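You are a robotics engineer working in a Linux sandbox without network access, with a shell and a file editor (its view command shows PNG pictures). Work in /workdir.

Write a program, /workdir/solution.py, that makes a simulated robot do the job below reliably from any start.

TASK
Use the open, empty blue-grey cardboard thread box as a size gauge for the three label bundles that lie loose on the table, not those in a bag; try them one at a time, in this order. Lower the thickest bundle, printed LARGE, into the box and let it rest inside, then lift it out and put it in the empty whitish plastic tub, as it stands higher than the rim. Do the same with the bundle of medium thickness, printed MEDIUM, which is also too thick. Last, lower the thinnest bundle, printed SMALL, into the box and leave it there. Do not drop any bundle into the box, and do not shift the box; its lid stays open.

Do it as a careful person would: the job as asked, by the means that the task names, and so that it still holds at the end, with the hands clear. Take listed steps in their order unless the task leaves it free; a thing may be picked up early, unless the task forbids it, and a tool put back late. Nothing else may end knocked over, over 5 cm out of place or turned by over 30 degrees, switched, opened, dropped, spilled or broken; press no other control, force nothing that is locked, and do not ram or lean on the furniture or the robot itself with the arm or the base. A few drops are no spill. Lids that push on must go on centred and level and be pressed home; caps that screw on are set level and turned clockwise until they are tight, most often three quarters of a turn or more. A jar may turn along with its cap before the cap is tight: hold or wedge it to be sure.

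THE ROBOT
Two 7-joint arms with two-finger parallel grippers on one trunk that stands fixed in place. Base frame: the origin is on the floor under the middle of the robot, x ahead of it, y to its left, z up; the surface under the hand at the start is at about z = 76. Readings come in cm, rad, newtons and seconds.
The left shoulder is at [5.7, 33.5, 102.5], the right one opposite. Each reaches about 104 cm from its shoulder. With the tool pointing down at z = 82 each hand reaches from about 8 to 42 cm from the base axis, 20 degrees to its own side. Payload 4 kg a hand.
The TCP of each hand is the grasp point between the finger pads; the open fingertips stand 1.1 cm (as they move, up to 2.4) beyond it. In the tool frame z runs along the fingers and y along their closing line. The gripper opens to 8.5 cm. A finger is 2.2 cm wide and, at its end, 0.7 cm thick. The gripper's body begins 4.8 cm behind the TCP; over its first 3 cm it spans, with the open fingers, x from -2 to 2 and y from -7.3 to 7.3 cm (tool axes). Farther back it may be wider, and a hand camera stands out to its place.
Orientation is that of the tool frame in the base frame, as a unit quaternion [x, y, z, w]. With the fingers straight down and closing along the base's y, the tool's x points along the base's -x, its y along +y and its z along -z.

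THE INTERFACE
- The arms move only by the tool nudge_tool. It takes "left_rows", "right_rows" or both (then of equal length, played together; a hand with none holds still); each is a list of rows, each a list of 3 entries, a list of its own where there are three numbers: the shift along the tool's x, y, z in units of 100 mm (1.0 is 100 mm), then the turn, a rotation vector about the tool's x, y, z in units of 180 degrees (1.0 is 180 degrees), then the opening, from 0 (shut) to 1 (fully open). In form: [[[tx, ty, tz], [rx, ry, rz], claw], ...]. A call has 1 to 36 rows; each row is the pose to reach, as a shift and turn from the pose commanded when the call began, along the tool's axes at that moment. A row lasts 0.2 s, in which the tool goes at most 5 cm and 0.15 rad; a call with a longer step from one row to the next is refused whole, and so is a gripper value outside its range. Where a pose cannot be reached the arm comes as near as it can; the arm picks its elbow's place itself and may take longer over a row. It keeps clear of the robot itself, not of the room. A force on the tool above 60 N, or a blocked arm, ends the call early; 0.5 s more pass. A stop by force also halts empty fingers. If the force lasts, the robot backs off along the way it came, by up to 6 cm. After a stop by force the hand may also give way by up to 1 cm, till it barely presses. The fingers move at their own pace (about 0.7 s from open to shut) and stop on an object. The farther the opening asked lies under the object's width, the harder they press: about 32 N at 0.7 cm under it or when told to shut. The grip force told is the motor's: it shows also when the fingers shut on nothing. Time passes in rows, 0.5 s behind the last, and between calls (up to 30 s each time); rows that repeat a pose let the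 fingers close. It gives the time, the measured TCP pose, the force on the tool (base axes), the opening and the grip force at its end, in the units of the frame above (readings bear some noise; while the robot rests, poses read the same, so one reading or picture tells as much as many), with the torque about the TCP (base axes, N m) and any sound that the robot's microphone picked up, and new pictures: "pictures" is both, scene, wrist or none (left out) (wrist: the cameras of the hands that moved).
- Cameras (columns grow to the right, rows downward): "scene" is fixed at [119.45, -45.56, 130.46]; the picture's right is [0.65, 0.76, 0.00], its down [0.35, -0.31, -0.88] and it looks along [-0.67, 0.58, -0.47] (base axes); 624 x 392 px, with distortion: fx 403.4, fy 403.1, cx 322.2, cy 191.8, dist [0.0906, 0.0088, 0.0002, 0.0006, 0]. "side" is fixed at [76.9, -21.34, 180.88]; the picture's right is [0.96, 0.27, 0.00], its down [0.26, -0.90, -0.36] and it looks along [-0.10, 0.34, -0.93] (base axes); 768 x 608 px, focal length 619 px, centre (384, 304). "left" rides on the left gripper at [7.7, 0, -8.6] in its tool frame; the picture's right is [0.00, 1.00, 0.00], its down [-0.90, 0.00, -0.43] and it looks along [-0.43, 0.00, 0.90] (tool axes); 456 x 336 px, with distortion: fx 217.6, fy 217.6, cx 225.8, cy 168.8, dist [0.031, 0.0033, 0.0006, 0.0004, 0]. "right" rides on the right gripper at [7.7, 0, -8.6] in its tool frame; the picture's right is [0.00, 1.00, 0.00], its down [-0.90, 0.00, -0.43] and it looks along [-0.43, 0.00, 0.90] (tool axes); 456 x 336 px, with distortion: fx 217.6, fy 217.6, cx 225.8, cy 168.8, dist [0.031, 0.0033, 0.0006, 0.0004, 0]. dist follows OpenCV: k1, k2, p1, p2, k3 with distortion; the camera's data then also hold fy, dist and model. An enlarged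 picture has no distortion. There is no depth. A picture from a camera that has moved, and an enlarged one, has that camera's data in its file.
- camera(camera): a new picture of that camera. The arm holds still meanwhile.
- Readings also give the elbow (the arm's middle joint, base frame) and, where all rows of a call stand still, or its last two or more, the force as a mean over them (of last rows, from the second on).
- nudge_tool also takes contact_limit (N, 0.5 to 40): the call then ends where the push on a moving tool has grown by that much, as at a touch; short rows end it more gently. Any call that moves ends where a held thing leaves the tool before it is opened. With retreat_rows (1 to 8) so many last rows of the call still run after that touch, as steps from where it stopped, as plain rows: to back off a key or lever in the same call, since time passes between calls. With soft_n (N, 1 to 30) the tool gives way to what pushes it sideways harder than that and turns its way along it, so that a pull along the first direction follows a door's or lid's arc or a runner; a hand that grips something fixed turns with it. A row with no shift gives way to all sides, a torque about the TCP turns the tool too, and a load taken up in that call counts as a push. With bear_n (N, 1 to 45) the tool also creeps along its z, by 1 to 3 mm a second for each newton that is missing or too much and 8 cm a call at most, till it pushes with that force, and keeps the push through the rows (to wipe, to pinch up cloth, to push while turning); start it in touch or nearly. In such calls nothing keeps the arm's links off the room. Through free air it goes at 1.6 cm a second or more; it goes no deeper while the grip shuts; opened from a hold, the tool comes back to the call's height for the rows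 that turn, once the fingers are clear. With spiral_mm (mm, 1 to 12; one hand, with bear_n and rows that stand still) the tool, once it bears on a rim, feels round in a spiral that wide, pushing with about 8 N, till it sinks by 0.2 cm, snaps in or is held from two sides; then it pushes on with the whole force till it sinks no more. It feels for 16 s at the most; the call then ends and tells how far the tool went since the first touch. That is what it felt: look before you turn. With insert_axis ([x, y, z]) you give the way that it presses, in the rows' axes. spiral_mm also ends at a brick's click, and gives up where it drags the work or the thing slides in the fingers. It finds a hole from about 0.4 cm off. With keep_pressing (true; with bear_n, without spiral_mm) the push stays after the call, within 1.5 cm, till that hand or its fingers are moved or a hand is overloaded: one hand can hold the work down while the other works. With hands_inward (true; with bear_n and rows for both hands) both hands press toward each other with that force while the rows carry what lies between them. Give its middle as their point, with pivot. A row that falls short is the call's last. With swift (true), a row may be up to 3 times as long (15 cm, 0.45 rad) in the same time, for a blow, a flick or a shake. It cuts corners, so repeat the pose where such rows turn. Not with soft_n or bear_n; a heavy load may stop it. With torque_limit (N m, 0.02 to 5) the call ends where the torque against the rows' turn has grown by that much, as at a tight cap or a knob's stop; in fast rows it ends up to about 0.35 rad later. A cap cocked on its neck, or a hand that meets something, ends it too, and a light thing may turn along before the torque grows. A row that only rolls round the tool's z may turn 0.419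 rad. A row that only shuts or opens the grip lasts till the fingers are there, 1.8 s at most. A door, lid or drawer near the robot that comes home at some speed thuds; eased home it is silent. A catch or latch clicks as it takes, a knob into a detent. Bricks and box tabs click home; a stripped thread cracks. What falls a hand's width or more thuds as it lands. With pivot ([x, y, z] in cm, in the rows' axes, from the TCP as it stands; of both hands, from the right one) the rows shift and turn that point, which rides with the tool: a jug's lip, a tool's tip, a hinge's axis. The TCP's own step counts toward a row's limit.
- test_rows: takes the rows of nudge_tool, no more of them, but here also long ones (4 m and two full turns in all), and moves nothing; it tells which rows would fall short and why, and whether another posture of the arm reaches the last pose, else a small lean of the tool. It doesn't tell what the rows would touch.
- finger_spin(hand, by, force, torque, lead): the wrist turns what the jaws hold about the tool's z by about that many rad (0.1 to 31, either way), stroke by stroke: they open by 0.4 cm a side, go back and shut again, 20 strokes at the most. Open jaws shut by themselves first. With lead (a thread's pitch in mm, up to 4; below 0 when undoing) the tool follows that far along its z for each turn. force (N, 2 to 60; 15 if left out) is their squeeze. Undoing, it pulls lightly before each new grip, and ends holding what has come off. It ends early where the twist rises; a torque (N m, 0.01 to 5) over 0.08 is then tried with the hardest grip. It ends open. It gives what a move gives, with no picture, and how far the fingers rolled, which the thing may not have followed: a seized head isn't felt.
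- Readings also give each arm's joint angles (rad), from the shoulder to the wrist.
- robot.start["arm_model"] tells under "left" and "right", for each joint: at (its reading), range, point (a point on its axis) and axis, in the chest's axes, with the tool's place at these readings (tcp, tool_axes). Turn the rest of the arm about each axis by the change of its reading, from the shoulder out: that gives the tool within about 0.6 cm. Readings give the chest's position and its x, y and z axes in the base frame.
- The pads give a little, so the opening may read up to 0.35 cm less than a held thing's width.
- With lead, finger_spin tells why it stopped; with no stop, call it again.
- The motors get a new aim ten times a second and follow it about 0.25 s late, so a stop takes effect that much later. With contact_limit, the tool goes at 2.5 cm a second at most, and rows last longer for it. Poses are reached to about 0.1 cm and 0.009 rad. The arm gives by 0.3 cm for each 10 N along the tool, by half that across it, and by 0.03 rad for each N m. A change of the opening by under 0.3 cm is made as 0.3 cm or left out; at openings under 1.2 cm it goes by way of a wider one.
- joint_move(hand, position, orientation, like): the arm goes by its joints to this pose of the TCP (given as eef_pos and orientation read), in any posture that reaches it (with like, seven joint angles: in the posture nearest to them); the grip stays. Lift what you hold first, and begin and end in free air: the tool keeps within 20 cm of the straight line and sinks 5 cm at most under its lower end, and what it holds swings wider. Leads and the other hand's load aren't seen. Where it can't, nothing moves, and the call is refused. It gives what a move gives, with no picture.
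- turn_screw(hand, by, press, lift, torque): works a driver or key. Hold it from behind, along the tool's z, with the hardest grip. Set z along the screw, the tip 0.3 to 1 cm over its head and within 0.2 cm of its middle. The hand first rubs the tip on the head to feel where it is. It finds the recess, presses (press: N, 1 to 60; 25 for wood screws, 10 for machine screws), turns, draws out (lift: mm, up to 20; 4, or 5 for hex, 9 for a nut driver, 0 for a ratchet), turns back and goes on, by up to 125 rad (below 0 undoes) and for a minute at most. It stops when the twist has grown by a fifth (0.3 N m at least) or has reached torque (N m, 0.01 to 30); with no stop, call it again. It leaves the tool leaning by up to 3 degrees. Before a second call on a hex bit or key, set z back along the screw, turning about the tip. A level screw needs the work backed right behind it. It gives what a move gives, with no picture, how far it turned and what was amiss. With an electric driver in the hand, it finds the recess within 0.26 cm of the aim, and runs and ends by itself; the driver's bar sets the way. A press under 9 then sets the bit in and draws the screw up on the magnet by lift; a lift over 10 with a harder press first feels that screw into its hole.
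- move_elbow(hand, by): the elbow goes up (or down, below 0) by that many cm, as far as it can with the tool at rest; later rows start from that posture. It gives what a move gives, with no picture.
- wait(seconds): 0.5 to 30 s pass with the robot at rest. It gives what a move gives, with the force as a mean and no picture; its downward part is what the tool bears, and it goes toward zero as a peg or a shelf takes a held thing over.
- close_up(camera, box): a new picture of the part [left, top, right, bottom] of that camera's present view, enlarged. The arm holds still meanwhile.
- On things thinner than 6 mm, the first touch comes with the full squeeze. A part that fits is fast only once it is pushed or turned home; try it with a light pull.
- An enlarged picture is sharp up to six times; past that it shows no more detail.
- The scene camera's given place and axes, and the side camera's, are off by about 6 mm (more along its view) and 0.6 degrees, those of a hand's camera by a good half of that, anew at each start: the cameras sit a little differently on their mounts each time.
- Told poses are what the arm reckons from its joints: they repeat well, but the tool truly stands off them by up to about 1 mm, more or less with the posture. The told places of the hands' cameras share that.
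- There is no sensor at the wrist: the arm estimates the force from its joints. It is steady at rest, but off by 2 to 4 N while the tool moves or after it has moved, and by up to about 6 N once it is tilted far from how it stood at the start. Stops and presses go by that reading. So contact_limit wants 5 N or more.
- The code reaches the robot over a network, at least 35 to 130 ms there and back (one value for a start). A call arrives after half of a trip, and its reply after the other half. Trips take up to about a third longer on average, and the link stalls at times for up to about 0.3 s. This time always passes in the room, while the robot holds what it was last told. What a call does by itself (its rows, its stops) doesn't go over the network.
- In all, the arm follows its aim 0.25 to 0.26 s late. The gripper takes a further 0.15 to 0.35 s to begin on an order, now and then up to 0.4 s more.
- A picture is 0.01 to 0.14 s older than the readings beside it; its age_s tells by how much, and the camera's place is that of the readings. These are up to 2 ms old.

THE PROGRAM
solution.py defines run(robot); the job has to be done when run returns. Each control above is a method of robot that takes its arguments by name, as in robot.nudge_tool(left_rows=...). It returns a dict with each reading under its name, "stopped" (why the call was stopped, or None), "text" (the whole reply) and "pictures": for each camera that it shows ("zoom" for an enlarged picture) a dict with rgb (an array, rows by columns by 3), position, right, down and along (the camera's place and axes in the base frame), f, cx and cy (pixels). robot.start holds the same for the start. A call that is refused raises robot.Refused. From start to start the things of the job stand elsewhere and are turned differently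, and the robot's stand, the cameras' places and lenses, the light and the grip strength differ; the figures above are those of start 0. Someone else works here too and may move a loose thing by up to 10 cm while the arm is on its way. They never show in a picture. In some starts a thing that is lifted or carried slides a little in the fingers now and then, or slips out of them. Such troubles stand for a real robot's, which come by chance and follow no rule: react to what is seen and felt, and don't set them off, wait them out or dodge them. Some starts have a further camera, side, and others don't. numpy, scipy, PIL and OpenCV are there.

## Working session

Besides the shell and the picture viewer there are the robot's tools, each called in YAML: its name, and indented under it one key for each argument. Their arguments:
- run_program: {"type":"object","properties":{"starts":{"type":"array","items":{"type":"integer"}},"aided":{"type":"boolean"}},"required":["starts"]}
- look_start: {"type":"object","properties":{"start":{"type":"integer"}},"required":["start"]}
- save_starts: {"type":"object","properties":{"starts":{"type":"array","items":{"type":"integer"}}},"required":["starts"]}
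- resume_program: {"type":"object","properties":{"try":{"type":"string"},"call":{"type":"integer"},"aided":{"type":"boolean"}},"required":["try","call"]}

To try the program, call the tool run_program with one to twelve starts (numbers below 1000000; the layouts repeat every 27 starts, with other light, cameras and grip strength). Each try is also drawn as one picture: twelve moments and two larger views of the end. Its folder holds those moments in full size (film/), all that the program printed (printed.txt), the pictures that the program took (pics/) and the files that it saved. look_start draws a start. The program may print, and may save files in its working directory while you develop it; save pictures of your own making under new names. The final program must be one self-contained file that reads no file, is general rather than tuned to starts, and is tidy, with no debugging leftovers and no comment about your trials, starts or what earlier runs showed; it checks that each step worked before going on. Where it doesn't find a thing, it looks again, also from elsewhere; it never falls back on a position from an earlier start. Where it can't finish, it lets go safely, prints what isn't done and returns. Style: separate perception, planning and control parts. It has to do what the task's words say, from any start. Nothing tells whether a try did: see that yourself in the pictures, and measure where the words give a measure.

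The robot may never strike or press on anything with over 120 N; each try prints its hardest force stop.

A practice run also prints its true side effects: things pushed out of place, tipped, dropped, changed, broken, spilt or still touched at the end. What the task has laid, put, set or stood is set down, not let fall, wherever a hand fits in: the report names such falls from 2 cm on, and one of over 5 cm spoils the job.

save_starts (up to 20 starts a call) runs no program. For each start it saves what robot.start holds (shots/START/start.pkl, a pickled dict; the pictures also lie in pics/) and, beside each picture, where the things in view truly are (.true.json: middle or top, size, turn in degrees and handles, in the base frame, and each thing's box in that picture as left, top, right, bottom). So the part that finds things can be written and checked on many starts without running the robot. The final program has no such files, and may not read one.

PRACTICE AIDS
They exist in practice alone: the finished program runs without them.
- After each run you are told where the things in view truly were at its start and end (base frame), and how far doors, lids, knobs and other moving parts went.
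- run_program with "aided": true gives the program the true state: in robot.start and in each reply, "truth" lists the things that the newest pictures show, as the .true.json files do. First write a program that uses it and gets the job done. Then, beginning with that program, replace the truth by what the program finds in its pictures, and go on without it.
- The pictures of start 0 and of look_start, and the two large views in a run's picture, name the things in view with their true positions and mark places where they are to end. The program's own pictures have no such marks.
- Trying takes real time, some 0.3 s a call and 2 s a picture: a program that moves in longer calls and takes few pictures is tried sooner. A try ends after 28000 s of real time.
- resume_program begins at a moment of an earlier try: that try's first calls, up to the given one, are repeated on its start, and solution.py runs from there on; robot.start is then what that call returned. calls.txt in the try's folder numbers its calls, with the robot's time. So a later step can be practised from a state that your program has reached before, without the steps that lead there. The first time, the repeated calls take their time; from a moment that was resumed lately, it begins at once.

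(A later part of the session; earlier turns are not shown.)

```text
truly, at the end (base frame, cm): bundle of 200 LARGE labels middle [94.1, 10.7, 78.0], turned -104.0 degrees; top thread box middle [81.9, -24.7, 82.4], turned -89.0 degrees; spare tub middle [91.2, 11.5, 81.9], turned -132.0 degrees; bundle of 150 MEDIUM labels middle [93.8, 10.8, 80.8], turned 76.0 degrees; bundle of 100 SMALL labels middle [81.5, -24.7, 82.4], turned 91.0 degrees; ribbon end of the tied rolls middle [37.5, -36.1, 83.7], its own corners [[42.2, -32.5, 82.7], [32.2, -34.4, 80.8], [31.7, -33.9, 84.2], [42.2, -32.5, 86.2]], 53% lying open; tied label rolls middle [36.7, -31.3, 81.6], turned -90.0 degrees; fourth label of the ribbon middle [48.1, -55.7, 80.9], its own corners [[45.9, -53.7, 80.1], [45.5, -57.2, 80.1], [50.3, -57.8, 80.3], [50.7, -54.3, 80.3]], 99% lying open; care label middle [50.9, -37.8, 78.6], its own corners [[54.0, -37.1, 79.7], [51.5, -34.7, 79.5], [47.9, -38.5, 77.4], [50.4, -40.9, 77.7]], 100% lying open; brand label middle [46.6, -36.8, 77.3], its own corners [[43.6, -35.8, 76.3], [44.4, -39.2, 76.6], [49.5, -37.8, 78.6], [48.7, -34.5, 78.0]], 100% lying open; brand label middle [48.3, -41.4, 77.1], its own corners [[45.2, -40.6, 76.3], [46.4, -43.9, 76.1], [51.4, -42.2, 77.9], [50.2, -38.9, 78.2]], 100% lying open; care label middle [52.5, -32.7, 79.5], its own corners [[55.3, -30.9, 79.4], [52.1, -29.4, 79.4], [49.7, -34.4, 79.6], [52.9, -35.9, 79.7]], 100% lying open; care label middle [49.3, -34.1, 78.1], its own corners [[46.8, -32.2, 77.1], [46.6, -35.7, 77.0], [51.8, -36.0, 79.1], [52.1, -32.5, 79.2]], 100% lying open; brand label middle [46.8, -40.4, 76.8], its own corners [[48.6, -43.2, 76.9], [50.0, -40.1, 77.8], [45.1, -37.6, 76.7], [43.6, -40.7, 76.1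]], 100% lying open; label tub middle [57.3, -49.2, 81.9], turned -90.0 degrees; brand label middle [46.6, -40.7, 76.7], its own corners [[49.5, -42.0, 77.2], [48.9, -38.7, 77.8], [43.6, -39.3, 76.1], [44.1, -42.8, 76.0]], 100% lying open
truly, parts that move: top thread box lid turns from 0 (shut) to 150 (open) degrees: 150 at the start, 150 to 150 on the way, 150 at the end; middle thread box lid turns from 0 (shut) to 150 (open) degrees: -0 at the start, -0 to -0 on the way, -0 at the end; bottom thread box lid turns from 0 (shut) to 150 (open) degrees: -0 at the start, -0 to -0 on the way, -0 at the end
LARGE rests in the box, its top 1.2 cm above the rim
LARGE lies in the tub
MEDIUM rests in the box, its top 0.3 cm above the rim
MEDIUM lies in the tub
SMALL rests in the box, its top 0.4 cm below the rim
Done: LARGE and MEDIUM are in the tub, SMALL is in the box

start 62: the program ran to its end; ended at 586 s after 355 calls; force stops 0; side effects: none; picture: runs/022_start62/film.png
truly, at the start (base frame, cm): bundle of 200 LARGE labels middle [35.3, 9.0, 77.6], turned -73.0 degrees; top thread box middle [76.6, -19.7, 82.4], turned -89.0 degrees; spare tub middle [72.7, 11.2, 81.9], turned -167.0 degrees; bundle of 150 MEDIUM labels middle [48.8, -3.8, 77.2], turned 158.0 degrees; bundle of 100 SMALL labels middle [39.3, -1.5, 76.8], turned -63.0 degrees; ribbon end of the tied rolls middle [32.5, -31.1, 83.7], its own corners [[37.2, -27.5, 82.7], [27.2, -29.4, 80.8], [26.7, -28.9, 84.2], [37.2, -27.5, 86.2]], 53% lying open; tied label rolls middle [31.7, -26.3, 81.6], turned -90.0 degrees; care label middle [47.5, -27.7, 79.5], its own corners [[50.3, -25.9, 79.4], [47.1, -24.4, 79.4], [44.7, -29.4, 79.6], [47.9, -30.9, 79.7]], 100%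 lying open; care label middle [44.9, -26.4, 78.5], its own corners [[42.2, -28.0, 77.5], [44.8, -29.7, 78.8], [47.7, -24.9, 79.4], [44.9, -23.2, 78.0]], 100% lying open; size label middle [44.8, -23.8, 78.3], its own corners [[46.2, -20.7, 78.3], [42.8, -21.4, 77.2], [43.5, -26.8, 78.6], [46.8, -26.1, 79.4]], 100% lying open; size label middle [47.7, -24.8, 78.7], its own corners [[50.7, -26.0, 78.9], [50.1, -22.6, 78.4], [44.7, -23.7, 78.1], [45.3, -27.0, 78.8]], 100% lying open; care label middle [47.6, -24.8, 78.6], its own corners [[46.4, -27.9, 78.9], [49.8, -27.1, 79.1], [48.7, -21.7, 78.2], [45.3, -22.5, 78.0]], 100% lying open; size label middle [44.4, -22.3, 78.1], its own corners [[41.5, -21.0, 77.1], [42.0, -24.5, 77.6], [47.3, -23.5, 79.0], [46.8, -20.1, 78.6]], 100% lying open; care label middle [49.4, -29.1, 79.4], its own corners [[51.0, -26.2, 79.1], [47.5, -26.3, 79.3], [47.7, -31.9, 79.8], [51.2, -31.8, 79.5]], 100% lying open; care label middle [44.3, -29.1, 78.1], its own corners [[41.8, -27.2, 77.1], [41.6, -30.7, 77.0], [46.8, -31.0, 79.1], [47.1, -27.5, 79.2]], 100% lying open; care label middle [44.9, -20.5, 77.9], its own corners [[44.2, -17.3, 77.5], [41.9, -19.8, 76.8], [45.6, -23.7, 78.4], [48.0, -21.2, 79.0]], 100% lying open
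truly, at the end (base frame, cm): bundle of 200 LARGE labels middle [73.6, 10.3, 78.0], turned 73.0 degrees; top thread box middle [76.7, -19.8, 82.4], turned -89.0 degrees; spare tub middle [72.7, 11.2, 81.9], turned -167.0 degrees; bundle of 150 MEDIUM labels middle [75.7, 14.4, 79.2], turned 148.0 degrees; bundle of 100 SMALL labels middle [76.5, -19.7, 82.4], turned -74.0 degrees; ribbon end of the tied rolls middle [32.5, -31.1, 83.7], its own corners [[37.2, -27.5, 82.7], [27.2, -29.4, 80.8], [26.7, -28.9, 84.2], [37.2, -27.5, 86.2]], 53% lying open; fourth label of the ribbon middle [43.1, -50.7, 80.9], its own corners [[41.0, -48.7, 80.1], [40.5, -52.2, 80.1], [45.3, -52.8, 80.3], [45.8, -49.3, 80.3]], 99% lying open; label tub middle [52.3, -44.2, 81.9], turned -90.0 degrees; concrete weight middle [43.2, 36.1, 78.6], turned -90.0 degrees; label roll middle [43.1, -50.7, 78.7], turned -97.0 degrees; care label middle [45.9, -32.8, 78.6], its own corners [[49.0, -32.1, 79.7], [46.5, -29.7, 79.5], [43.0, -33.5, 77.4], [45.4, -35.9, 77.7]], 100% lying open; size label middle [48.1, -35.1, 78.0], its own corners [[45.0, -36.2, 77.6], [47.8, -38.0, 76.4], [51.2, -34.0, 78.3], [48.5, -32.4, 79.9]], 100% lying open; brand label middle [43.3, -36.4, 77.1], its own corners [[40.2, -35.6, 76.3], [41.4, -38.9, 76.1], [46.4, -37.1, 77.9], [45.2, -33.9, 78.2]], 100% lying open; third label of the ribbon middle [45.2, -51.0, 77.8], its own corners [[45.8, -49.3, 80.3], [45.4, -52.8, 80.3], [43.2, -52.5, 76.0], [43.7, -49.1, 76.0]], 54% lying open; brand label middle [41.8, -35.4, 76.8], its own corners [[43.6, -38.2, 76.9], [45.0, -35.1, 77.8], [40.1, -32.5, 76.7], [38.7, -35.7, 76.1]], 100% lying open; care label middle [49.4, -29.1, 79.4], its own corners [[51.0, -26.2, 79.1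], [47.5, -26.3, 79.3], [47.7, -31.9, 79.8], [51.2, -31.8, 79.5]], 100% lying open
truly, parts that move: middle thread box lid turns from 0 (shut) to 150 (open) degrees: -0 at the start, -0 to -0 on the way, -0 at the end; top thread box lid turns from 0 (shut) to 150 (open) degrees: 150 at the start, 150 to 150 on the way, 150 at the end; bottom thread box lid turns from 0 (shut) to 150 (open) degrees: -0 at the start, -0 to -0 on the way, -0 at the end
LARGE rests in the box, its top 1.1 cm above the rim
LARGE lies in the tub
MEDIUM rests in the box, its top 0.3 cm above the rim
MEDIUM lies in the tub
SMALL rests in the box, its top 0.4 cm below the rim
Done: LARGE and MEDIUM are in the tub, SMALL is in the box

start 63: the program ran to its end; ended at 441 s after 250 calls; force stops 0; side effects: none; picture: runs/022_start63/film.png
truly, at the start (base frame, cm): bundle of 200 LARGE labels middle [34.1, -6.0, 77.6], turned 31.0 degrees; top thread box middle [76.6, -19.7, 82.4], turned -89.0 degrees; spare tub middle [73.1, 6.6, 81.9], turned -46.0 degrees; bundle of 150 MEDIUM labels middle [47.6, 22.4, 77.2], turned -90.0 degrees; bundle of 100 SMALL labels middle [51.1, 10.2, 76.8], turned 12.0 degrees; ribbon end of the tied rolls middle [32.5, -31.1, 83.7], its own corners [[37.2, -27.5, 82.7], [27.2, -29.4, 80.8], [26.7, -28.9, 84.2], [37.2, -27.5, 86.2]], 53% lying open; tied label rolls middle [31.7, -26.3, 81.6], turned -90.0 degrees; care label middle [45.6, -19.6, 78.1], its own corners [[42.7, -21.1, 77.5], [45.5, -22.9, 78.4], [48.5, -18.2, 78.6], [45.7, -16.3, 77.8]], 100% lying open; care label middle [47.5, -27.7, 79.5], its own corners [[50.3, -25.9, 79.4], [47.1, -24.4, 79.4], [44.7, -29.4, 79.6], [47.9, -30.9, 79.7]], 100% lying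 open; size label middle [44.4, -22.3, 78.1], its own corners [[41.5, -21.0, 77.1], [42.0, -24.5, 77.6], [47.3, -23.5, 79.0], [46.8, -20.1, 78.6]], 100% lying open; size label middle [44.8, -23.8, 78.3], its own corners [[46.2, -20.7, 78.3], [42.8, -21.4, 77.2], [43.5, -26.8, 78.6], [46.8, -26.1, 79.4]], 100% lying open; size label middle [47.7, -24.8, 78.7], its own corners [[50.7, -26.0, 78.9], [50.1, -22.6, 78.4], [44.7, -23.7, 78.1], [45.3, -27.0, 78.8]], 100% lying open; care label middle [44.9, -20.5, 77.9], its own corners [[44.2, -17.3, 77.5], [41.9, -19.8, 76.8], [45.6, -23.7, 78.4], [48.0, -21.2, 79.0]], 100% lying open; size label middle [46.8, -18.9, 78.2], its own corners [[43.9, -17.5, 77.3], [44.3, -21.0, 77.8], [49.7, -20.3, 79.0], [49.3, -16.8, 78.7]], 100% lying open; care label middle [47.6, -24.8, 78.6], its own corners [[46.4, -27.9, 78.9], [49.8, -27.1, 79.1], [48.7, -21.7, 78.2], [45.3, -22.5, 78.0]], 100% lying open; care label middle [44.9, -26.4, 78.5], its own corners [[42.2, -28.0, 77.5], [44.8, -29.7, 78.8], [47.7, -24.9, 79.4], [44.9, -23.2, 78.0]], 100% lying open
truly, at the end (base frame, cm): bundle of 200 LARGE labels middle [73.7, 6.9, 78.0], turned -58.0 degrees; top thread box middle [76.7, -19.7, 82.4], turned -88.0 degrees; spare tub middle [73.1, 6.6, 81.9], turned -46.0 degrees; bundle of 150 MEDIUM labels middle [74.7, 7.5, 80.8], turned -59.0 degrees; bundle of 100 SMALL labels middle [76.7, -19.7, 82.4], turned -74.0 degrees; ribbon end of the tied rolls middle [32.5, -31.1, 83.7], its own corners [[37.2, -27.5, 82.7], [27.2, -29.4, 80.8], [26.7, -28.9, 84.2], [37.2, -27.5, 86.2]], 53% lying open; fourth label of the ribbon middle [43.1, -50.7, 80.9], its own corners [[41.0, -48.7, 80.1], [40.5, -52.2, 80.1], [45.3, -52.8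, 80.3], [45.8, -49.3, 80.3]], 99% lying open; label tub middle [52.3, -44.2, 81.9], turned -90.0 degrees; concrete weight middle [43.2, 36.1, 78.6], turned -90.0 degrees; label roll middle [43.1, -50.7, 78.7], turned -97.0 degrees; care label middle [45.9, -32.8, 78.6], its own corners [[49.0, -32.1, 79.7], [46.5, -29.7, 79.5], [43.0, -33.5, 77.4], [45.4, -35.9, 77.7]], 100% lying open; size label middle [48.1, -35.1, 78.0], its own corners [[45.0, -36.2, 77.6], [47.8, -38.0, 76.4], [51.2, -34.0, 78.3], [48.5, -32.4, 79.9]], 100% lying open; brand label middle [43.3, -36.4, 77.1], its own corners [[40.2, -35.6, 76.3], [41.4, -38.9, 76.1], [46.4, -37.1, 77.9], [45.2, -33.9, 78.2]], 100% lying open; third label of the ribbon middle [45.2, -51.0, 77.8], its own corners [[45.8, -49.3, 80.3], [45.4, -52.8, 80.3], [43.2, -52.5, 76.0], [43.7, -49.1, 76.0]], 54% lying open; brand label middle [41.8, -35.4, 76.8], its own corners [[43.6, -38.2, 76.9], [45.0, -35.1, 77.8], [40.1, -32.5, 76.7], [38.7, -35.7, 76.1]], 100% lying open; care label middle [49.4, -29.1, 79.4], its own corners [[51.0, -26.2, 79.1], [47.5, -26.3, 79.3], [47.7, -31.9, 79.8], [51.2, -31.8, 79.5]], 100% lying open
truly, parts that move: middle thread box lid turns from 0 (shut) to 150 (open) degrees: -0 at the start, -0 to -0 on the way, -0 at the end; top thread box lid turns from 0 (shut) to 150 (open) degrees: 150 at the start, 150 to 150 on the way, 150 at the end; bottom thread box lid turns from 0 (shut) to 150 (open) degrees: -0 at the start, -0 to -0 on the way, -0 at the end
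LARGE rests in the box, its top 1.2 cm above the rim
LARGE lies in the tub
MEDIUM rests in the box, its top 0.3 cm above the rim
MEDIUM lies in the tub
SMALL rests in the box, its top 0.4 cm below the rim
Done: LARGE and MEDIUM are in the tub, SMALL is in the box

start 64: the program ran to its end; ended at 442 s after 258 calls; force stops 0; side effects: none; picture: runs/022_start64/film.png
truly, at the start (base frame, cm): bundle of 200 LARGE labels middle [72.7, 0.4, 77.6], turned -52.0 degrees; top thread box middle [76.6, -14.8, 82.4], turned -89.0 degrees; spare tub middle [76.3, 31.2, 81.9], turned -171.0 degrees; bundle of 150 MEDIUM labels middle [51.9, 20.5, 77.2], turned -102.0 degrees; bundle of 100 SMALL labels middle [62.0, 5.5, 76.8], turned 36.0 degrees; ribbon end of the tied rolls middle [32.5, -26.1, 83.7], its own corners [[37.2, -22.5, 82.7], [27.2, -24.4, 80.8], [26.7, -23.9, 84.2], [37.2, -22.5, 86.2]], 53% lying open; tied label rolls middle [31.7, -21.3, 81.6], turned -90.0 degrees; size label middle [44.4, -17.3, 78.1], its own corners [[41.5, -16.0, 77.1], [42.0, -19.5, 77.6], [47.3, -18.5, 79.0], [46.8, -15.1, 78.6]], 100% lying open; care label middle [45.6, -14.6, 78.1], its own corners [[42.7, -16.1, 77.5], [45.5, -17.9, 78.4], [48.5, -13.2, 78.6], [45.7, -11.3, 77.8]], 100% lying open; care label middle [44.9, -15.5, 77.9], its own corners [[44.2, -12.3, 77.5], [41.9, -14.8, 76.8], [45.6, -18.7, 78.4], [47.9, -16.2, 79.0]], 100% lying open; size label middle [44.8, -18.8, 78.3], its own corners [[46.2, -15.7, 78.3], [42.8, -16.4, 77.2], [43.5, -21.8, 78.6], [46.8, -21.1, 79.4]], 100% lying open; size label middle [46.8, -13.9, 78.2], its own corners [[43.9, -12.5, 77.3], [44.3, -16.0, 77.8], [49.7, -15.3, 79.0], [49.3, -11.8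, 78.7]], 100% lying open; care label middle [44.9, -21.4, 78.5], its own corners [[42.2, -23.0, 77.5], [44.8, -24.7, 78.8], [47.7, -19.9, 79.4], [44.9, -18.2, 78.0]], 100% lying open; care label middle [47.5, -22.7, 79.5], its own corners [[50.3, -20.9, 79.4], [47.1, -19.4, 79.4], [44.7, -24.4, 79.6], [47.9, -25.9, 79.7]], 100% lying open; care label middle [44.6, -13.7, 77.4], its own corners [[47.6, -12.6, 78.1], [45.1, -10.4, 77.3], [41.5, -14.8, 76.7], [44.1, -17.0, 77.5]], 100% lying open; care label middle [47.2, -13.4, 78.0], its own corners [[50.2, -12.2, 78.5], [47.5, -10.1, 77.8], [44.1, -14.5, 77.6], [46.8, -16.6, 78.3]], 100% lying open
truly, at the end (base frame, cm): bundle of 200 LARGE labels middle [77.2, 31.2, 78.0], turned -94.0 degrees; top thread box middle [76.7, -14.7, 82.4], turned -89.0 degrees; spare tub middle [76.3, 31.2, 81.9], turned -171.0 degrees; bundle of 150 MEDIUM labels middle [77.9, 31.1, 80.8], turned -92.0 degrees; bundle of 100 SMALL labels middle [76.6, -14.7, 82.4], turned 107.0 degrees; fourth label of the ribbon middle [43.1, -45.7, 80.9], its own corners [[41.0, -43.7, 80.1], [40.5, -47.2, 80.1], [45.3, -47.8, 80.3], [45.7, -44.3, 80.3]], 99% lying open; label tub middle [52.3, -39.2, 81.9], turned -90.0 degrees; concrete weight middle [43.2, 41.1, 78.6], turned -90.0 degrees; label roll middle [43.1, -45.7, 78.7], turned -97.0 degrees; ribbon end of the tied rolls middle [32.5, -26.1, 83.7], its own corners [[37.2, -22.5, 82.7], [27.2, -24.4, 80.8], [26.7, -23.9, 84.2], [37.2, -22.5, 86.2]], 53% lying open; third label of the ribbon middle [45.2, -46.0, 77.8], its own corners [[45.8, -44.3, 80.3], [45.4, -47.8, 80.3], [43.2, -47.5, 76.0], [43.7, -44.1, 76.0]], 54% lying open; second label of the ribbon middle [40.6, -45.4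, 76.0], its own corners [[43.6, -44.1, 76.0], [43.2, -47.5, 76.0], [37.6, -46.8, 76.0], [38.0, -43.4, 76.0]], 100% lying open; size label middle [49.7, -40.1, 76.5], its own corners [[50.2, -36.9, 76.6], [47.0, -38.2, 76.5], [49.2, -43.4, 76.5], [52.4, -42.0, 76.5]], 100% lying open; care label middle [45.9, -27.8, 78.6], its own corners [[49.0, -27.1, 79.7], [46.5, -24.7, 79.5], [42.9, -28.5, 77.4], [45.4, -30.9, 77.7]], 100% lying open; brand label middle [43.3, -31.4, 77.1], its own corners [[40.2, -30.6, 76.3], [41.4, -33.9, 76.1], [46.4, -32.1, 77.9], [45.2, -28.9, 78.2]], 100% lying open; size label middle [48.1, -30.2, 78.0], its own corners [[45.0, -31.2, 77.6], [47.8, -33.0, 76.4], [51.2, -29.1, 78.3], [48.5, -27.4, 79.9]], 100% lying open
truly, parts that move: top thread box lid turns from 0 (shut) to 150 (open) degrees: 150 at the start, 150 to 150 on the way, 150 at the end; middle thread box lid turns from 0 (shut) to 150 (open) degrees: -0 at the start, -0 to -0 on the way, -0 at the end; bottom thread box lid turns from 0 (shut) to 150 (open) degrees: -0 at the start, -0 to -0 on the way, -0 at the end
LARGE rests in the box, its top 1.1 cm above the rim
LARGE lies in the tub
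MEDIUM rests in the box, its top 0.3 cm above the rim
MEDIUM lies in the tub
SMALL rests in the box, its top 0.4 cm below the rim
Done: LARGE and MEDIUM are in the tub, SMALL is in the box

start 65: the program ran to its end; ended at 421 s after 248 calls; force stops 0; side effects: none; picture: runs/022_start65/film.png
truly, at the start (base frame, cm): bundle of 200 LARGE labels middle [58.8, -4.6, 77.6], turned -45.0 degrees; top thread box middle [76.6, -19.8, 82.4], turned -89.0 degrees; spare tub middle [84.2, 2.6, 81.9], turned -128.0 degrees; bundle of 150 MEDIUM labels middle [54.3, 9.5, 77.2], turned 77.0 degrees; bundle of 100 SMALL labels middle [42.9, 19.5, 76.8], turned 103.0 degrees; ribbon end of the tied rolls middle [32.5, -31.1, 83.7], its own corners [[37.2, -27.5, 82.7], [27.2, -29.4, 80.8], [26.7, -28.9, 84.2], [37.2, -27.5, 86.2]], 53% lying open; tied label rolls middle [31.7, -26.3, 81.6], turned -90.0 degrees; care label middle [47.5, -27.7, 79.5], its own corners [[50.3, -25.9, 79.4], [47.1, -24.4, 79.4], [44.7, -29.4, 79.6], [47.9, -30.9, 79.7]], 100% lying open; size label middle [44.8, -23.8, 78.3], its own corners [[46.2, -20.7, 78.3], [42.8, -21.4, 77.2], [43.5, -26.8, 78.6], [46.8, -26.1, 79.4]], 100% lying open; size label middle [44.4, -22.3, 78.1], its own corners [[41.5, -21.0, 77.1], [42.0, -24.5, 77.6], [47.3, -23.5, 79.0], [46.8, -20.1, 78.6]], 100% lying open; size label middle [47.7, -24.8, 78.7], its own corners [[50.7, -26.1, 78.9], [50.1, -22.6, 78.4], [44.7, -23.7, 78.1], [45.3, -27.0, 78.8]], 100% lying open; care label middle [44.9, -26.4, 78.5], its own corners [[42.2, -28.0, 77.5], [44.8, -29.7, 78.8], [47.7, -24.9, 79.4], [44.9, -23.2, 78.0]], 100% lying open; care label middle [47.5, -24.8, 78.6], its own corners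 [[46.4, -27.9, 78.9], [49.8, -27.1, 79.1], [48.7, -21.7, 78.2], [45.3, -22.5, 78.0]], 100% lying open; care label middle [45.6, -19.6, 78.1], its own corners [[42.7, -21.1, 77.5], [45.5, -22.9, 78.4], [48.5, -18.2, 78.6], [45.7, -16.3, 77.8]], 100% lying open; care label middle [44.9, -20.5, 77.9], its own corners [[44.2, -17.3, 77.5], [41.9, -19.8, 76.8], [45.6, -23.7, 78.4], [47.9, -21.2, 79.0]], 100% lying open; size label middle [46.8, -18.9, 78.2], its own corners [[43.9, -17.5, 77.3], [44.3, -21.0, 77.8], [49.7, -20.3, 79.0], [49.3, -16.8, 78.7]], 100% lying open
truly, at the end (base frame, cm): bundle of 200 LARGE labels middle [85.5, 1.4, 78.0], turned -109.0 degrees; top thread box middle [76.7, -19.8, 82.4], turned -89.0 degrees; spare tub middle [84.2, 2.6, 81.9], turned -128.0 degrees; bundle of 150 MEDIUM labels middle [85.1, 6.5, 78.1], turned -134.0 degrees; bundle of 100 SMALL labels middle [76.7, -19.8, 82.4], turned -89.0 degrees; ribbon end of the tied rolls middle [32.5, -31.1, 83.7], its own corners [[37.2, -27.5, 82.7], [27.2, -29.4, 80.8], [26.7, -28.9, 84.2], [37.2, -27.5, 86.2]], 53% lying open; fourth label of the ribbon middle [43.1, -50.7, 80.9], its own corners [[40.9, -48.7, 80.1], [40.5, -52.2, 80.1], [45.3, -52.8, 80.3], [45.7, -49.3, 80.3]], 99% lying open; label tub middle [52.3, -44.2, 81.9], turned -90.0 degrees; concrete weight middle [43.2, 36.1, 78.6], turned -90.0 degrees; label roll middle [43.1, -50.7, 78.7], turned -97.0 degrees; care label middle [45.9, -32.8, 78.6], its own corners [[49.0, -32.1, 79.7], [46.5, -29.7, 79.5], [42.9, -33.5, 77.4], [45.4, -35.9, 77.7]], 100% lying open; size label middle [48.1, -35.2, 78.0], its own corners [[45.0, -36.2, 77.6], [47.8, -38.0, 76.4], [51.2, -34.1, 78.3], [48.5, -32.4, 79.9]], 100%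 lying open; brand label middle [43.3, -36.4, 77.1], its own corners [[40.2, -35.6, 76.3], [41.4, -38.9, 76.1], [46.4, -37.1, 77.9], [45.2, -33.9, 78.2]], 100% lying open; third label of the ribbon middle [45.2, -51.0, 77.8], its own corners [[45.8, -49.3, 80.3], [45.3, -52.8, 80.3], [43.2, -52.5, 76.0], [43.7, -49.1, 76.0]], 54% lying open; brand label middle [41.8, -35.4, 76.8], its own corners [[43.6, -38.2, 76.9], [45.0, -35.1, 77.8], [40.1, -32.6, 76.7], [38.6, -35.7, 76.1]], 100% lying open; care label middle [49.4, -29.1, 79.4], its own corners [[51.0, -26.2, 79.1], [47.5, -26.3, 79.3], [47.7, -31.9, 79.8], [51.2, -31.8, 79.5]], 100% lying open
truly, parts that move: middle thread box lid turns from 0 (shut) to 150 (open) degrees: -0 at the start, -0 to -0 on the way, -0 at the end; top thread box lid turns from 0 (shut) to 150 (open) degrees: 150 at the start, 150 to 150 on the way, 150 at the end; bottom thread box lid turns from 0 (shut) to 150 (open) degrees: -0 at the start, -0 to -0 on the way, -0 at the end
LARGE rests in the box, its top 1.2 cm above the rim
LARGE lies in the tub
MEDIUM rests in the box, its top 0.4 cm above the rim
MEDIUM lies in the tub
SMALL rests in the box, its top 0.4 cm below the rim
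Done: LARGE and MEDIUM are in the tub, SMALL is in the box

start 66: the program ran to its end; ended at 506 s after 282 calls; force stops 0; side effects: none; picture: runs/022_start66/film.png
truly, at the start (base frame, cm): bundle of 200 LARGE labels middle [75.6, 4.9, 77.6], turned -20.0 degrees; top thread box middle [76.6, -14.8, 82.4], turned -89.0 degrees; spare tub middle [61.3, 4.2, 81.9], turned -178.0 degrees; bundle of 150 MEDIUM labels middle [33.0, -5.9, 77.2], turned -161.0 degrees; bundle of 100 SMALL labels middle [36.5, 13.9, 76.8], turned -95.0 degrees; ribbon end of the tied rolls middle [32.5, -26.1, 83.7], its own corners [[37.2, -22.5, 82.7], [27.2, -24.4, 80.8], [26.7, -23.9, 84.2], [37.2, -22.5, 86.2]], 53% lying open; tied label rolls middle [31.7, -21.3, 81.6], turned -90.0 degrees; size label middle [44.4, -17.3, 78.1], its own corners [[41.5, -16.0, 77.1], [42.0, -19.5, 77.6], [47.3, -18.5, 79.0], [46.8, -15.1, 78.6]], 100% lying open; care label middle [45.6, -14.6, 78.1], its own corners [[42.7, -16.1, 77.5], [45.5, -17.9, 78.4], [48.5, -13.2, 78.6], [45.7, -11.3, 77.8]], 100% lying open; care label middle [44.9, -15.5, 77.9], its own corners [[44.2, -12.3, 77.5], [41.9, -14.8, 76.8], [45.6, -18.7, 78.4], [47.9, -16.2, 79.0]], 100% lying open; size label middle [44.8, -18.8, 78.3], its own corners [[46.2, -15.7, 78.3], [42.8, -16.4, 77.2], [43.5, -21.8, 78.6], [46.8, -21.1, 79.4]], 100% lying open; size label middle [46.8, -13.9, 78.2], its own corners [[43.9, -12.5, 77.3], [44.3, -16.0, 77.8], [49.7, -15.3, 79.0], [49.3, -11.8, 78.7]], 100% lying open; care label middle [44.9, -21.4, 78.5], its own corners [[42.2, -23.0, 77.5], [44.8, -24.7, 78.8], [47.7, -19.9, 79.4], [44.9, -18.2, 78.0]], 100% lying open; care label middle [47.5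, -22.7, 79.5], its own corners [[50.3, -20.9, 79.4], [47.1, -19.4, 79.4], [44.7, -24.4, 79.6], [47.9, -25.9, 79.7]], 100% lying open; care label middle [44.6, -13.7, 77.4], its own corners [[47.6, -12.6, 78.1], [45.1, -10.4, 77.3], [41.5, -14.8, 76.7], [44.1, -17.0, 77.5]], 100% lying open; care label middle [47.2, -13.4, 78.0], its own corners [[50.2, -12.2, 78.5], [47.5, -10.1, 77.8], [44.1, -14.5, 77.6], [46.8, -16.6, 78.3]], 100% lying open
truly, at the end (base frame, cm): bundle of 200 LARGE labels middle [61.1, 4.1, 78.0], turned -55.0 degrees; top thread box middle [76.7, -14.7, 82.4], turned -89.0 degrees; spare tub middle [61.3, 4.2, 81.9], turned -178.0 degrees; bundle of 150 MEDIUM labels middle [61.7, 4.5, 80.8], turned 125.0 degrees; bundle of 100 SMALL labels middle [76.6, -14.6, 82.4], turned -74.0 degrees; fourth label of the ribbon middle [43.1, -45.7, 80.9], its own corners [[41.0, -43.7, 80.1], [40.5, -47.2, 80.1], [45.3, -47.8, 80.3], [45.7, -44.3, 80.3]], 99% lying open; label tub middle [52.3, -39.2, 81.9], turned -90.0 degrees; concrete weight middle [43.2, 41.1, 78.6], turned -90.0 degrees; label roll middle [43.1, -45.7, 78.7], turned -97.0 degrees; ribbon end of the tied rolls middle [32.5, -26.1, 83.7], its own corners [[37.2, -22.5, 82.7], [27.2, -24.4, 80.8], [26.7, -23.9, 84.2], [37.2, -22.5, 86.2]], 53% lying open; third label of the ribbon middle [45.2, -46.0, 77.8], its own corners [[45.8, -44.3, 80.3], [45.4, -47.8, 80.3], [43.2, -47.5, 76.0], [43.7, -44.1, 76.0]], 54% lying open; second label of the ribbon middle [40.6, -45.4, 76.0], its own corners [[43.6, -44.1, 76.0], [43.2, -47.5, 76.0], [37.6, -46.8, 76.0], [38.0, -43.4, 76.0]], 100% lying open; size label middle [49.7, -40.1, 76.5], its own corners [[50.2, -36.9, 76.6], [47.0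, -38.2, 76.5], [49.2, -43.4, 76.5], [52.4, -42.0, 76.5]], 100% lying open; care label middle [45.9, -27.8, 78.6], its own corners [[49.0, -27.1, 79.7], [46.5, -24.7, 79.5], [42.9, -28.5, 77.4], [45.4, -30.9, 77.7]], 100% lying open; brand label middle [43.3, -31.4, 77.1], its own corners [[40.2, -30.6, 76.3], [41.4, -33.9, 76.1], [46.4, -32.1, 77.9], [45.2, -28.9, 78.2]], 100% lying open; size label middle [48.1, -30.2, 78.0], its own corners [[45.0, -31.2, 77.6], [47.8, -33.0, 76.4], [51.2, -29.1, 78.3], [48.5, -27.4, 79.9]], 100% lying open
truly, parts that move: top thread box lid turns from 0 (shut) to 150 (open) degrees: 150 at the start, 150 to 150 on the way, 150 at the end; middle thread box lid turns from 0 (shut) to 150 (open) degrees: -0 at the start, -0 to -0 on the way, -0 at the end; bottom thread box lid turns from 0 (shut) to 150 (open) degrees: -0 at the start, -0 to -0 on the way, -0 at the end
LARGE rests in the box, its top 1.2 cm above the rim
LARGE lies in the tub
MEDIUM rests in the box, its top 0.4 cm above the rim
MEDIUM lies in the tub
SMALL rests in the box, its top 0.4 cm below the rim
Done: LARGE and MEDIUM are in the tub, SMALL is in the box

start 73: the program ran to its end; ended at 558 s after 322 calls; force stops 0; side effects: none; picture: runs/022_start73/film.png
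truly, at the start (base frame, cm): bundle of 200 LARGE labels middle [49.7, 22.5, 77.6], turned 29.0 degrees; top thread box middle [76.6, -14.8, 82.4], turned -89.0 degrees; spare tub middle [86.7, 32.6, 81.9], turned -79.0 degrees; bundle of 150 MEDIUM labels middle [66.3, 14.7, 77.2], turned 122.0 degrees; bundle of 100 SMALL labels middle [37.4, -0.8, 76.8], turned -79.0 degrees; ribbon end of the tied rolls middle [32.5, -26.1, 83.7], its own corners [[37.2, -22.5, 82.7], [27.2, -24.4, 80.8], [26.7, -23.9, 84.2], [37.2, -22.5, 86.2]], 53% lying open; care label middle [45.6, -14.6, 78.1], its own corners [[42.7, -16.1, 77.5], [45.5, -17.9, 78.4], [48.5, -13.2, 78.6], [45.7, -11.3, 77.8]], 100% lying open; size label middle [46.8, -13.9, 78.2], its own corners [[43.9, -12.5, 77.3], [44.3, -16.0, 77.8], [49.7, -15.3, 79.0], [49.3, -11.8, 78.7]], 100% lying open; care label middle [47.2, -13.4, 78.0], its own corners [[50.2, -12.2, 78.5], [47.5, -10.1, 77.8], [44.1, -14.5, 77.6], [46.8, -16.6, 78.3]], 100% lying open; size label middle [47.7, -19.8, 78.7], its own corners [[50.7, -21.1, 78.9], [50.1, -17.6, 78.4], [44.7, -18.7, 78.1], [45.3, -22.0, 78.8]], 100% lying open; care label middle [47.5, -22.7, 79.5], its own corners [[50.3, -20.9, 79.4], [47.1, -19.4, 79.4], [44.7, -24.4, 79.6], [47.9, -25.9, 79.7]], 100% lying open; care label middle [44.9, -15.5, 77.9], its own corners [[44.2, -12.3, 77.5], [41.9, -14.8, 76.8], [45.6, -18.7, 78.4], [47.9, -16.2, 79.0]], 100% lying open; size label middle [44.4, -17.3, 78.1], its own corners [[41.5, -16.0, 77.1], [42.0, -19.5, 77.6], [47.3, -18.5, 79.0], [46.8, -15.1, 78.6]], 100% lying open; tied label rolls middle [31.7, -21.3, 81.6], turned -90.0 degrees; care label middle [47.5, -19.8, 78.6], its own corners [[46.4,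 -22.9, 78.9], [49.8, -22.1, 79.1], [48.7, -16.7, 78.2], [45.3, -17.5, 78.0]], 100% lying open; size label middle [44.8, -18.8, 78.3], its own corners [[46.2, -15.7, 78.3], [42.8, -16.4, 77.2], [43.5, -21.8, 78.6], [46.8, -21.1, 79.4]], 100% lying open
truly, at the end (base frame, cm): bundle of 200 LARGE labels middle [88.8, 32.6, 78.0], turned -89.0 degrees; top thread box middle [76.7, -14.8, 82.4], turned -89.0 degrees; spare tub middle [86.7, 32.6, 81.9], turned -79.0 degrees; bundle of 150 MEDIUM labels middle [89.1, 32.6, 80.8], turned 90.0 degrees; bundle of 100 SMALL labels middle [76.7, -14.6, 82.4], turned -74.0 degrees; fourth label of the ribbon middle [43.1, -45.7, 80.9], its own corners [[41.0, -43.7, 80.1], [40.5, -47.2, 80.1], [45.3, -47.8, 80.3], [45.7, -44.3, 80.3]], 99% lying open; label tub middle [52.3, -39.2, 81.9], turned -90.0 degrees; label roll middle [43.1, -45.7, 78.7], turned -97.0 degrees; ribbon end of the tied rolls middle [32.5, -26.1, 83.7], its own corners [[37.2, -22.5, 82.7], [27.2, -24.4, 80.8], [26.7, -23.9, 84.2], [37.2, -22.5, 86.2]], 53% lying open; concrete weight middle [43.2, 41.1, 78.6], turned -90.0 degrees; third label of the ribbon middle [45.2, -46.0, 77.8], its own corners [[45.8, -44.3, 80.3], [45.4, -47.8, 80.3], [43.2, -47.5, 76.0], [43.7, -44.1, 76.0]], 54% lying open; second label of the ribbon middle [40.6, -45.4, 76.0], its own corners [[43.6, -44.1, 76.0], [43.2, -47.5, 76.0], [37.6, -46.8, 76.0], [38.0, -43.4, 76.0]], 100% lying open; size label middle [49.7, -40.1, 76.5], its own corners [[50.2, -36.9, 76.6], [47.0, -38.2, 76.5], [49.2, -43.4, 76.5], [52.4, -42.0, 76.5]], 100% lying open; care label middle [45.9, -27.8, 78.6], its own corners [[49.0, -27.1, 79.7], [46.5, -24.7, 79.5], [42.9, -28.5, 77.4], [45.4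, -30.9, 77.7]], 100% lying open; brand label middle [43.3, -31.4, 77.1], its own corners [[40.2, -30.6, 76.3], [41.4, -33.9, 76.1], [46.4, -32.1, 77.9], [45.2, -28.9, 78.2]], 100% lying open; size label middle [48.1, -30.2, 78.0], its own corners [[45.0, -31.2, 77.6], [47.8, -33.0, 76.4], [51.2, -29.1, 78.3], [48.5, -27.4, 79.9]], 100% lying open
truly, parts that move: top thread box lid turns from 0 (shut) to 150 (open) degrees: 150 at the start, 150 to 150 on the way, 150 at the end; middle thread box lid turns from 0 (shut) to 150 (open) degrees: -0 at the start, -0 to -0 on the way, -0 at the end; bottom thread box lid turns from 0 (shut) to 150 (open) degrees: -0 at the start, -0 to -0 on the way, -0 at the end; kitchen scale tare button slides from 0 (shut) to 2 (open) mm: -0 at the start, -0 to -0 on the way, -0 at the end
LARGE no longer lies where it was seen
LARGE rests in the box, its top 1.1 cm above the rim
LARGE lies in the tub
MEDIUM rests in the box, its top 0.3 cm above the rim
MEDIUM lies in the tub
SMALL rests in the box, its top 0.5 cm below the rim
Done: LARGE and MEDIUM are in the tub, SMALL is in the box

start 82: the program ran to its end; ended at 467 s after 273 calls; force stops 0; side effects: none; picture: runs/022_start82/film.png
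truly, at the start (base frame, cm): bundle of 200 LARGE labels middle [68.9, -3.4, 77.6], turned -25.0 degrees; top thread box middle [81.6, -24.8, 82.4], turned -89.0 degrees; spare tub middle [87.4, 6.4, 81.9], turned 126.0 degrees; bundle of 150 MEDIUM labels middle [52.4, -6.9, 77.2], turned -83.0 degrees; bundle of 100 SMALL labels middle [58.9, 11.0, 76.8], turned -149.0 degrees; ribbon end of the tied rolls middle [37.5, -36.1, 83.7], its own corners [[42.2, -32.5, 82.7], [32.2, -34.4, 80.8], [31.7, -33.9, 84.2], [42.2, -32.5, 86.2]], 53% lying open; tied label rolls middle [36.7, -31.3, 81.6], turned -90.0 degrees; size label middle [49.4, -27.3, 78.1], its own corners [[46.5, -26.1, 77.1], [47.0, -29.5, 77.6], [52.3, -28.5, 79.0], [51.8, -25.1, 78.6]], 100% lying open; size label middle [49.8, -28.8, 78.3], its own corners [[51.2, -25.7, 78.3], [47.8, -26.4, 77.2], [48.5, -31.8, 78.6], [51.8, -31.1, 79.4]], 100% lying open; care label middle [49.9, -31.4, 78.5], its own corners [[47.2, -33.0, 77.5], [49.8, -34.7, 78.8], [52.7, -29.9, 79.4], [49.9, -28.2, 78.0]], 100% lying open; care label middle [49.9, -25.5, 77.9], its own corners [[49.2, -22.3, 77.5], [46.9, -24.8, 76.8], [50.5, -28.7, 78.4], [52.9, -26.2, 79.0]], 100% lying open; care label middle [50.6, -24.6, 78.1], its own corners [[47.7, -26.1, 77.5], [50.5, -27.9, 78.4], [53.5, -23.2, 78.6], [50.7, -21.3, 77.8]], 100% lying open; care label middle [52.5, -32.7, 79.5], its own corners [[55.3, -30.9, 79.4], [52.1, -29.4, 79.4], [49.7, -34.4, 79.6], [52.9, -35.9, 79.7]], 100% lying open; care label middle [49.6, -23.7, 77.4], its own corners [[52.6, -22.6, 78.1], [50.1, -20.4, 77.3], [46.5, -24.8, 76.7], [49.1, -27.0, 77.5]], 100% lying open; size label middle [48.3, -26.6, 76.9], its own corners [[45.6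, -28.3, 76.0], [48.6, -29.9, 76.8], [51.0, -24.9, 77.8], [48.0, -23.3, 76.8]], 100% lying open; size label middle [51.8, -23.9, 78.2], its own corners [[48.9, -22.5, 77.3], [49.3, -26.0, 77.8], [54.7, -25.3, 79.0], [54.3, -21.8, 78.7]], 100% lying open
truly, at the end (base frame, cm): bundle of 200 LARGE labels middle [89.8, 5.4, 78.0], turned -109.0 degrees; top thread box middle [81.8, -24.7, 82.4], turned -89.0 degrees; spare tub middle [87.4, 6.4, 81.9], turned 126.0 degrees; bundle of 150 MEDIUM labels middle [90.3, 5.3, 80.8], turned -109.0 degrees; bundle of 100 SMALL labels middle [81.6, -24.7, 82.4], turned 91.0 degrees; ribbon end of the tied rolls middle [37.5, -36.1, 83.7], its own corners [[42.2, -32.5, 82.7], [32.2, -34.4, 80.8], [31.7, -33.9, 84.2], [42.2, -32.5, 86.2]], 53% lying open; tied label rolls middle [36.7, -31.3, 81.6], turned -90.0 degrees; fourth label of the ribbon middle [48.1, -55.7, 80.9], its own corners [[45.9, -53.7, 80.1], [45.5, -57.2, 80.1], [50.3, -57.8, 80.3], [50.7, -54.3, 80.3]], 99% lying open; care label middle [50.9, -37.8, 78.6], its own corners [[54.0, -37.1, 79.7], [51.5, -34.7, 79.5], [47.9, -38.5, 77.4], [50.4, -40.9, 77.7]], 100% lying open; brand label middle [48.3, -41.4, 77.1], its own corners [[45.2, -40.6, 76.3], [46.4, -43.9, 76.1], [51.4, -42.2, 77.9], [50.2, -38.9, 78.2]], 100% lying open; brand label middle [46.6, -36.8, 77.3], its own corners [[43.6, -35.8, 76.3], [44.4, -39.2, 76.6], [49.5, -37.8, 78.6], [48.7, -34.5, 78.0]], 100% lying open; care label middle [52.5, -32.7, 79.5], its own corners [[55.3, -30.9, 79.4], [52.1, -29.4, 79.4], [49.7, -34.4, 79.6], [52.9, -35.9, 79.7]], 100% lying open; concrete weight middle [48.2, 31.1, 78.6], turned -90.0 degrees; care label middle [49.3, -34.1, 78.1], its own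 corners [[46.8, -32.2, 77.1], [46.6, -35.7, 77.0], [51.8, -36.0, 79.1], [52.1, -32.5, 79.2]], 100% lying open; brand label middle [46.8, -40.4, 76.8], its own corners [[48.6, -43.2, 76.9], [50.0, -40.1, 77.8], [45.1, -37.6, 76.7], [43.6, -40.7, 76.1]], 100% lying open; label tub middle [57.3, -49.2, 81.9], turned -90.0 degrees
truly, parts that move: top thread box lid turns from 0 (shut) to 150 (open) degrees: 150 at the start, 150 to 150 on the way, 150 at the end; middle thread box lid turns from 0 (shut) to 150 (open) degrees: -0 at the start, -0 to -0 on the way, -0 at the end; bottom thread box lid turns from 0 (shut) to 150 (open) degrees: -0 at the start, -0 to -0 on the way, -0 at the end
LARGE rests in the box, its top 1.2 cm above the rim
LARGE lies in the tub
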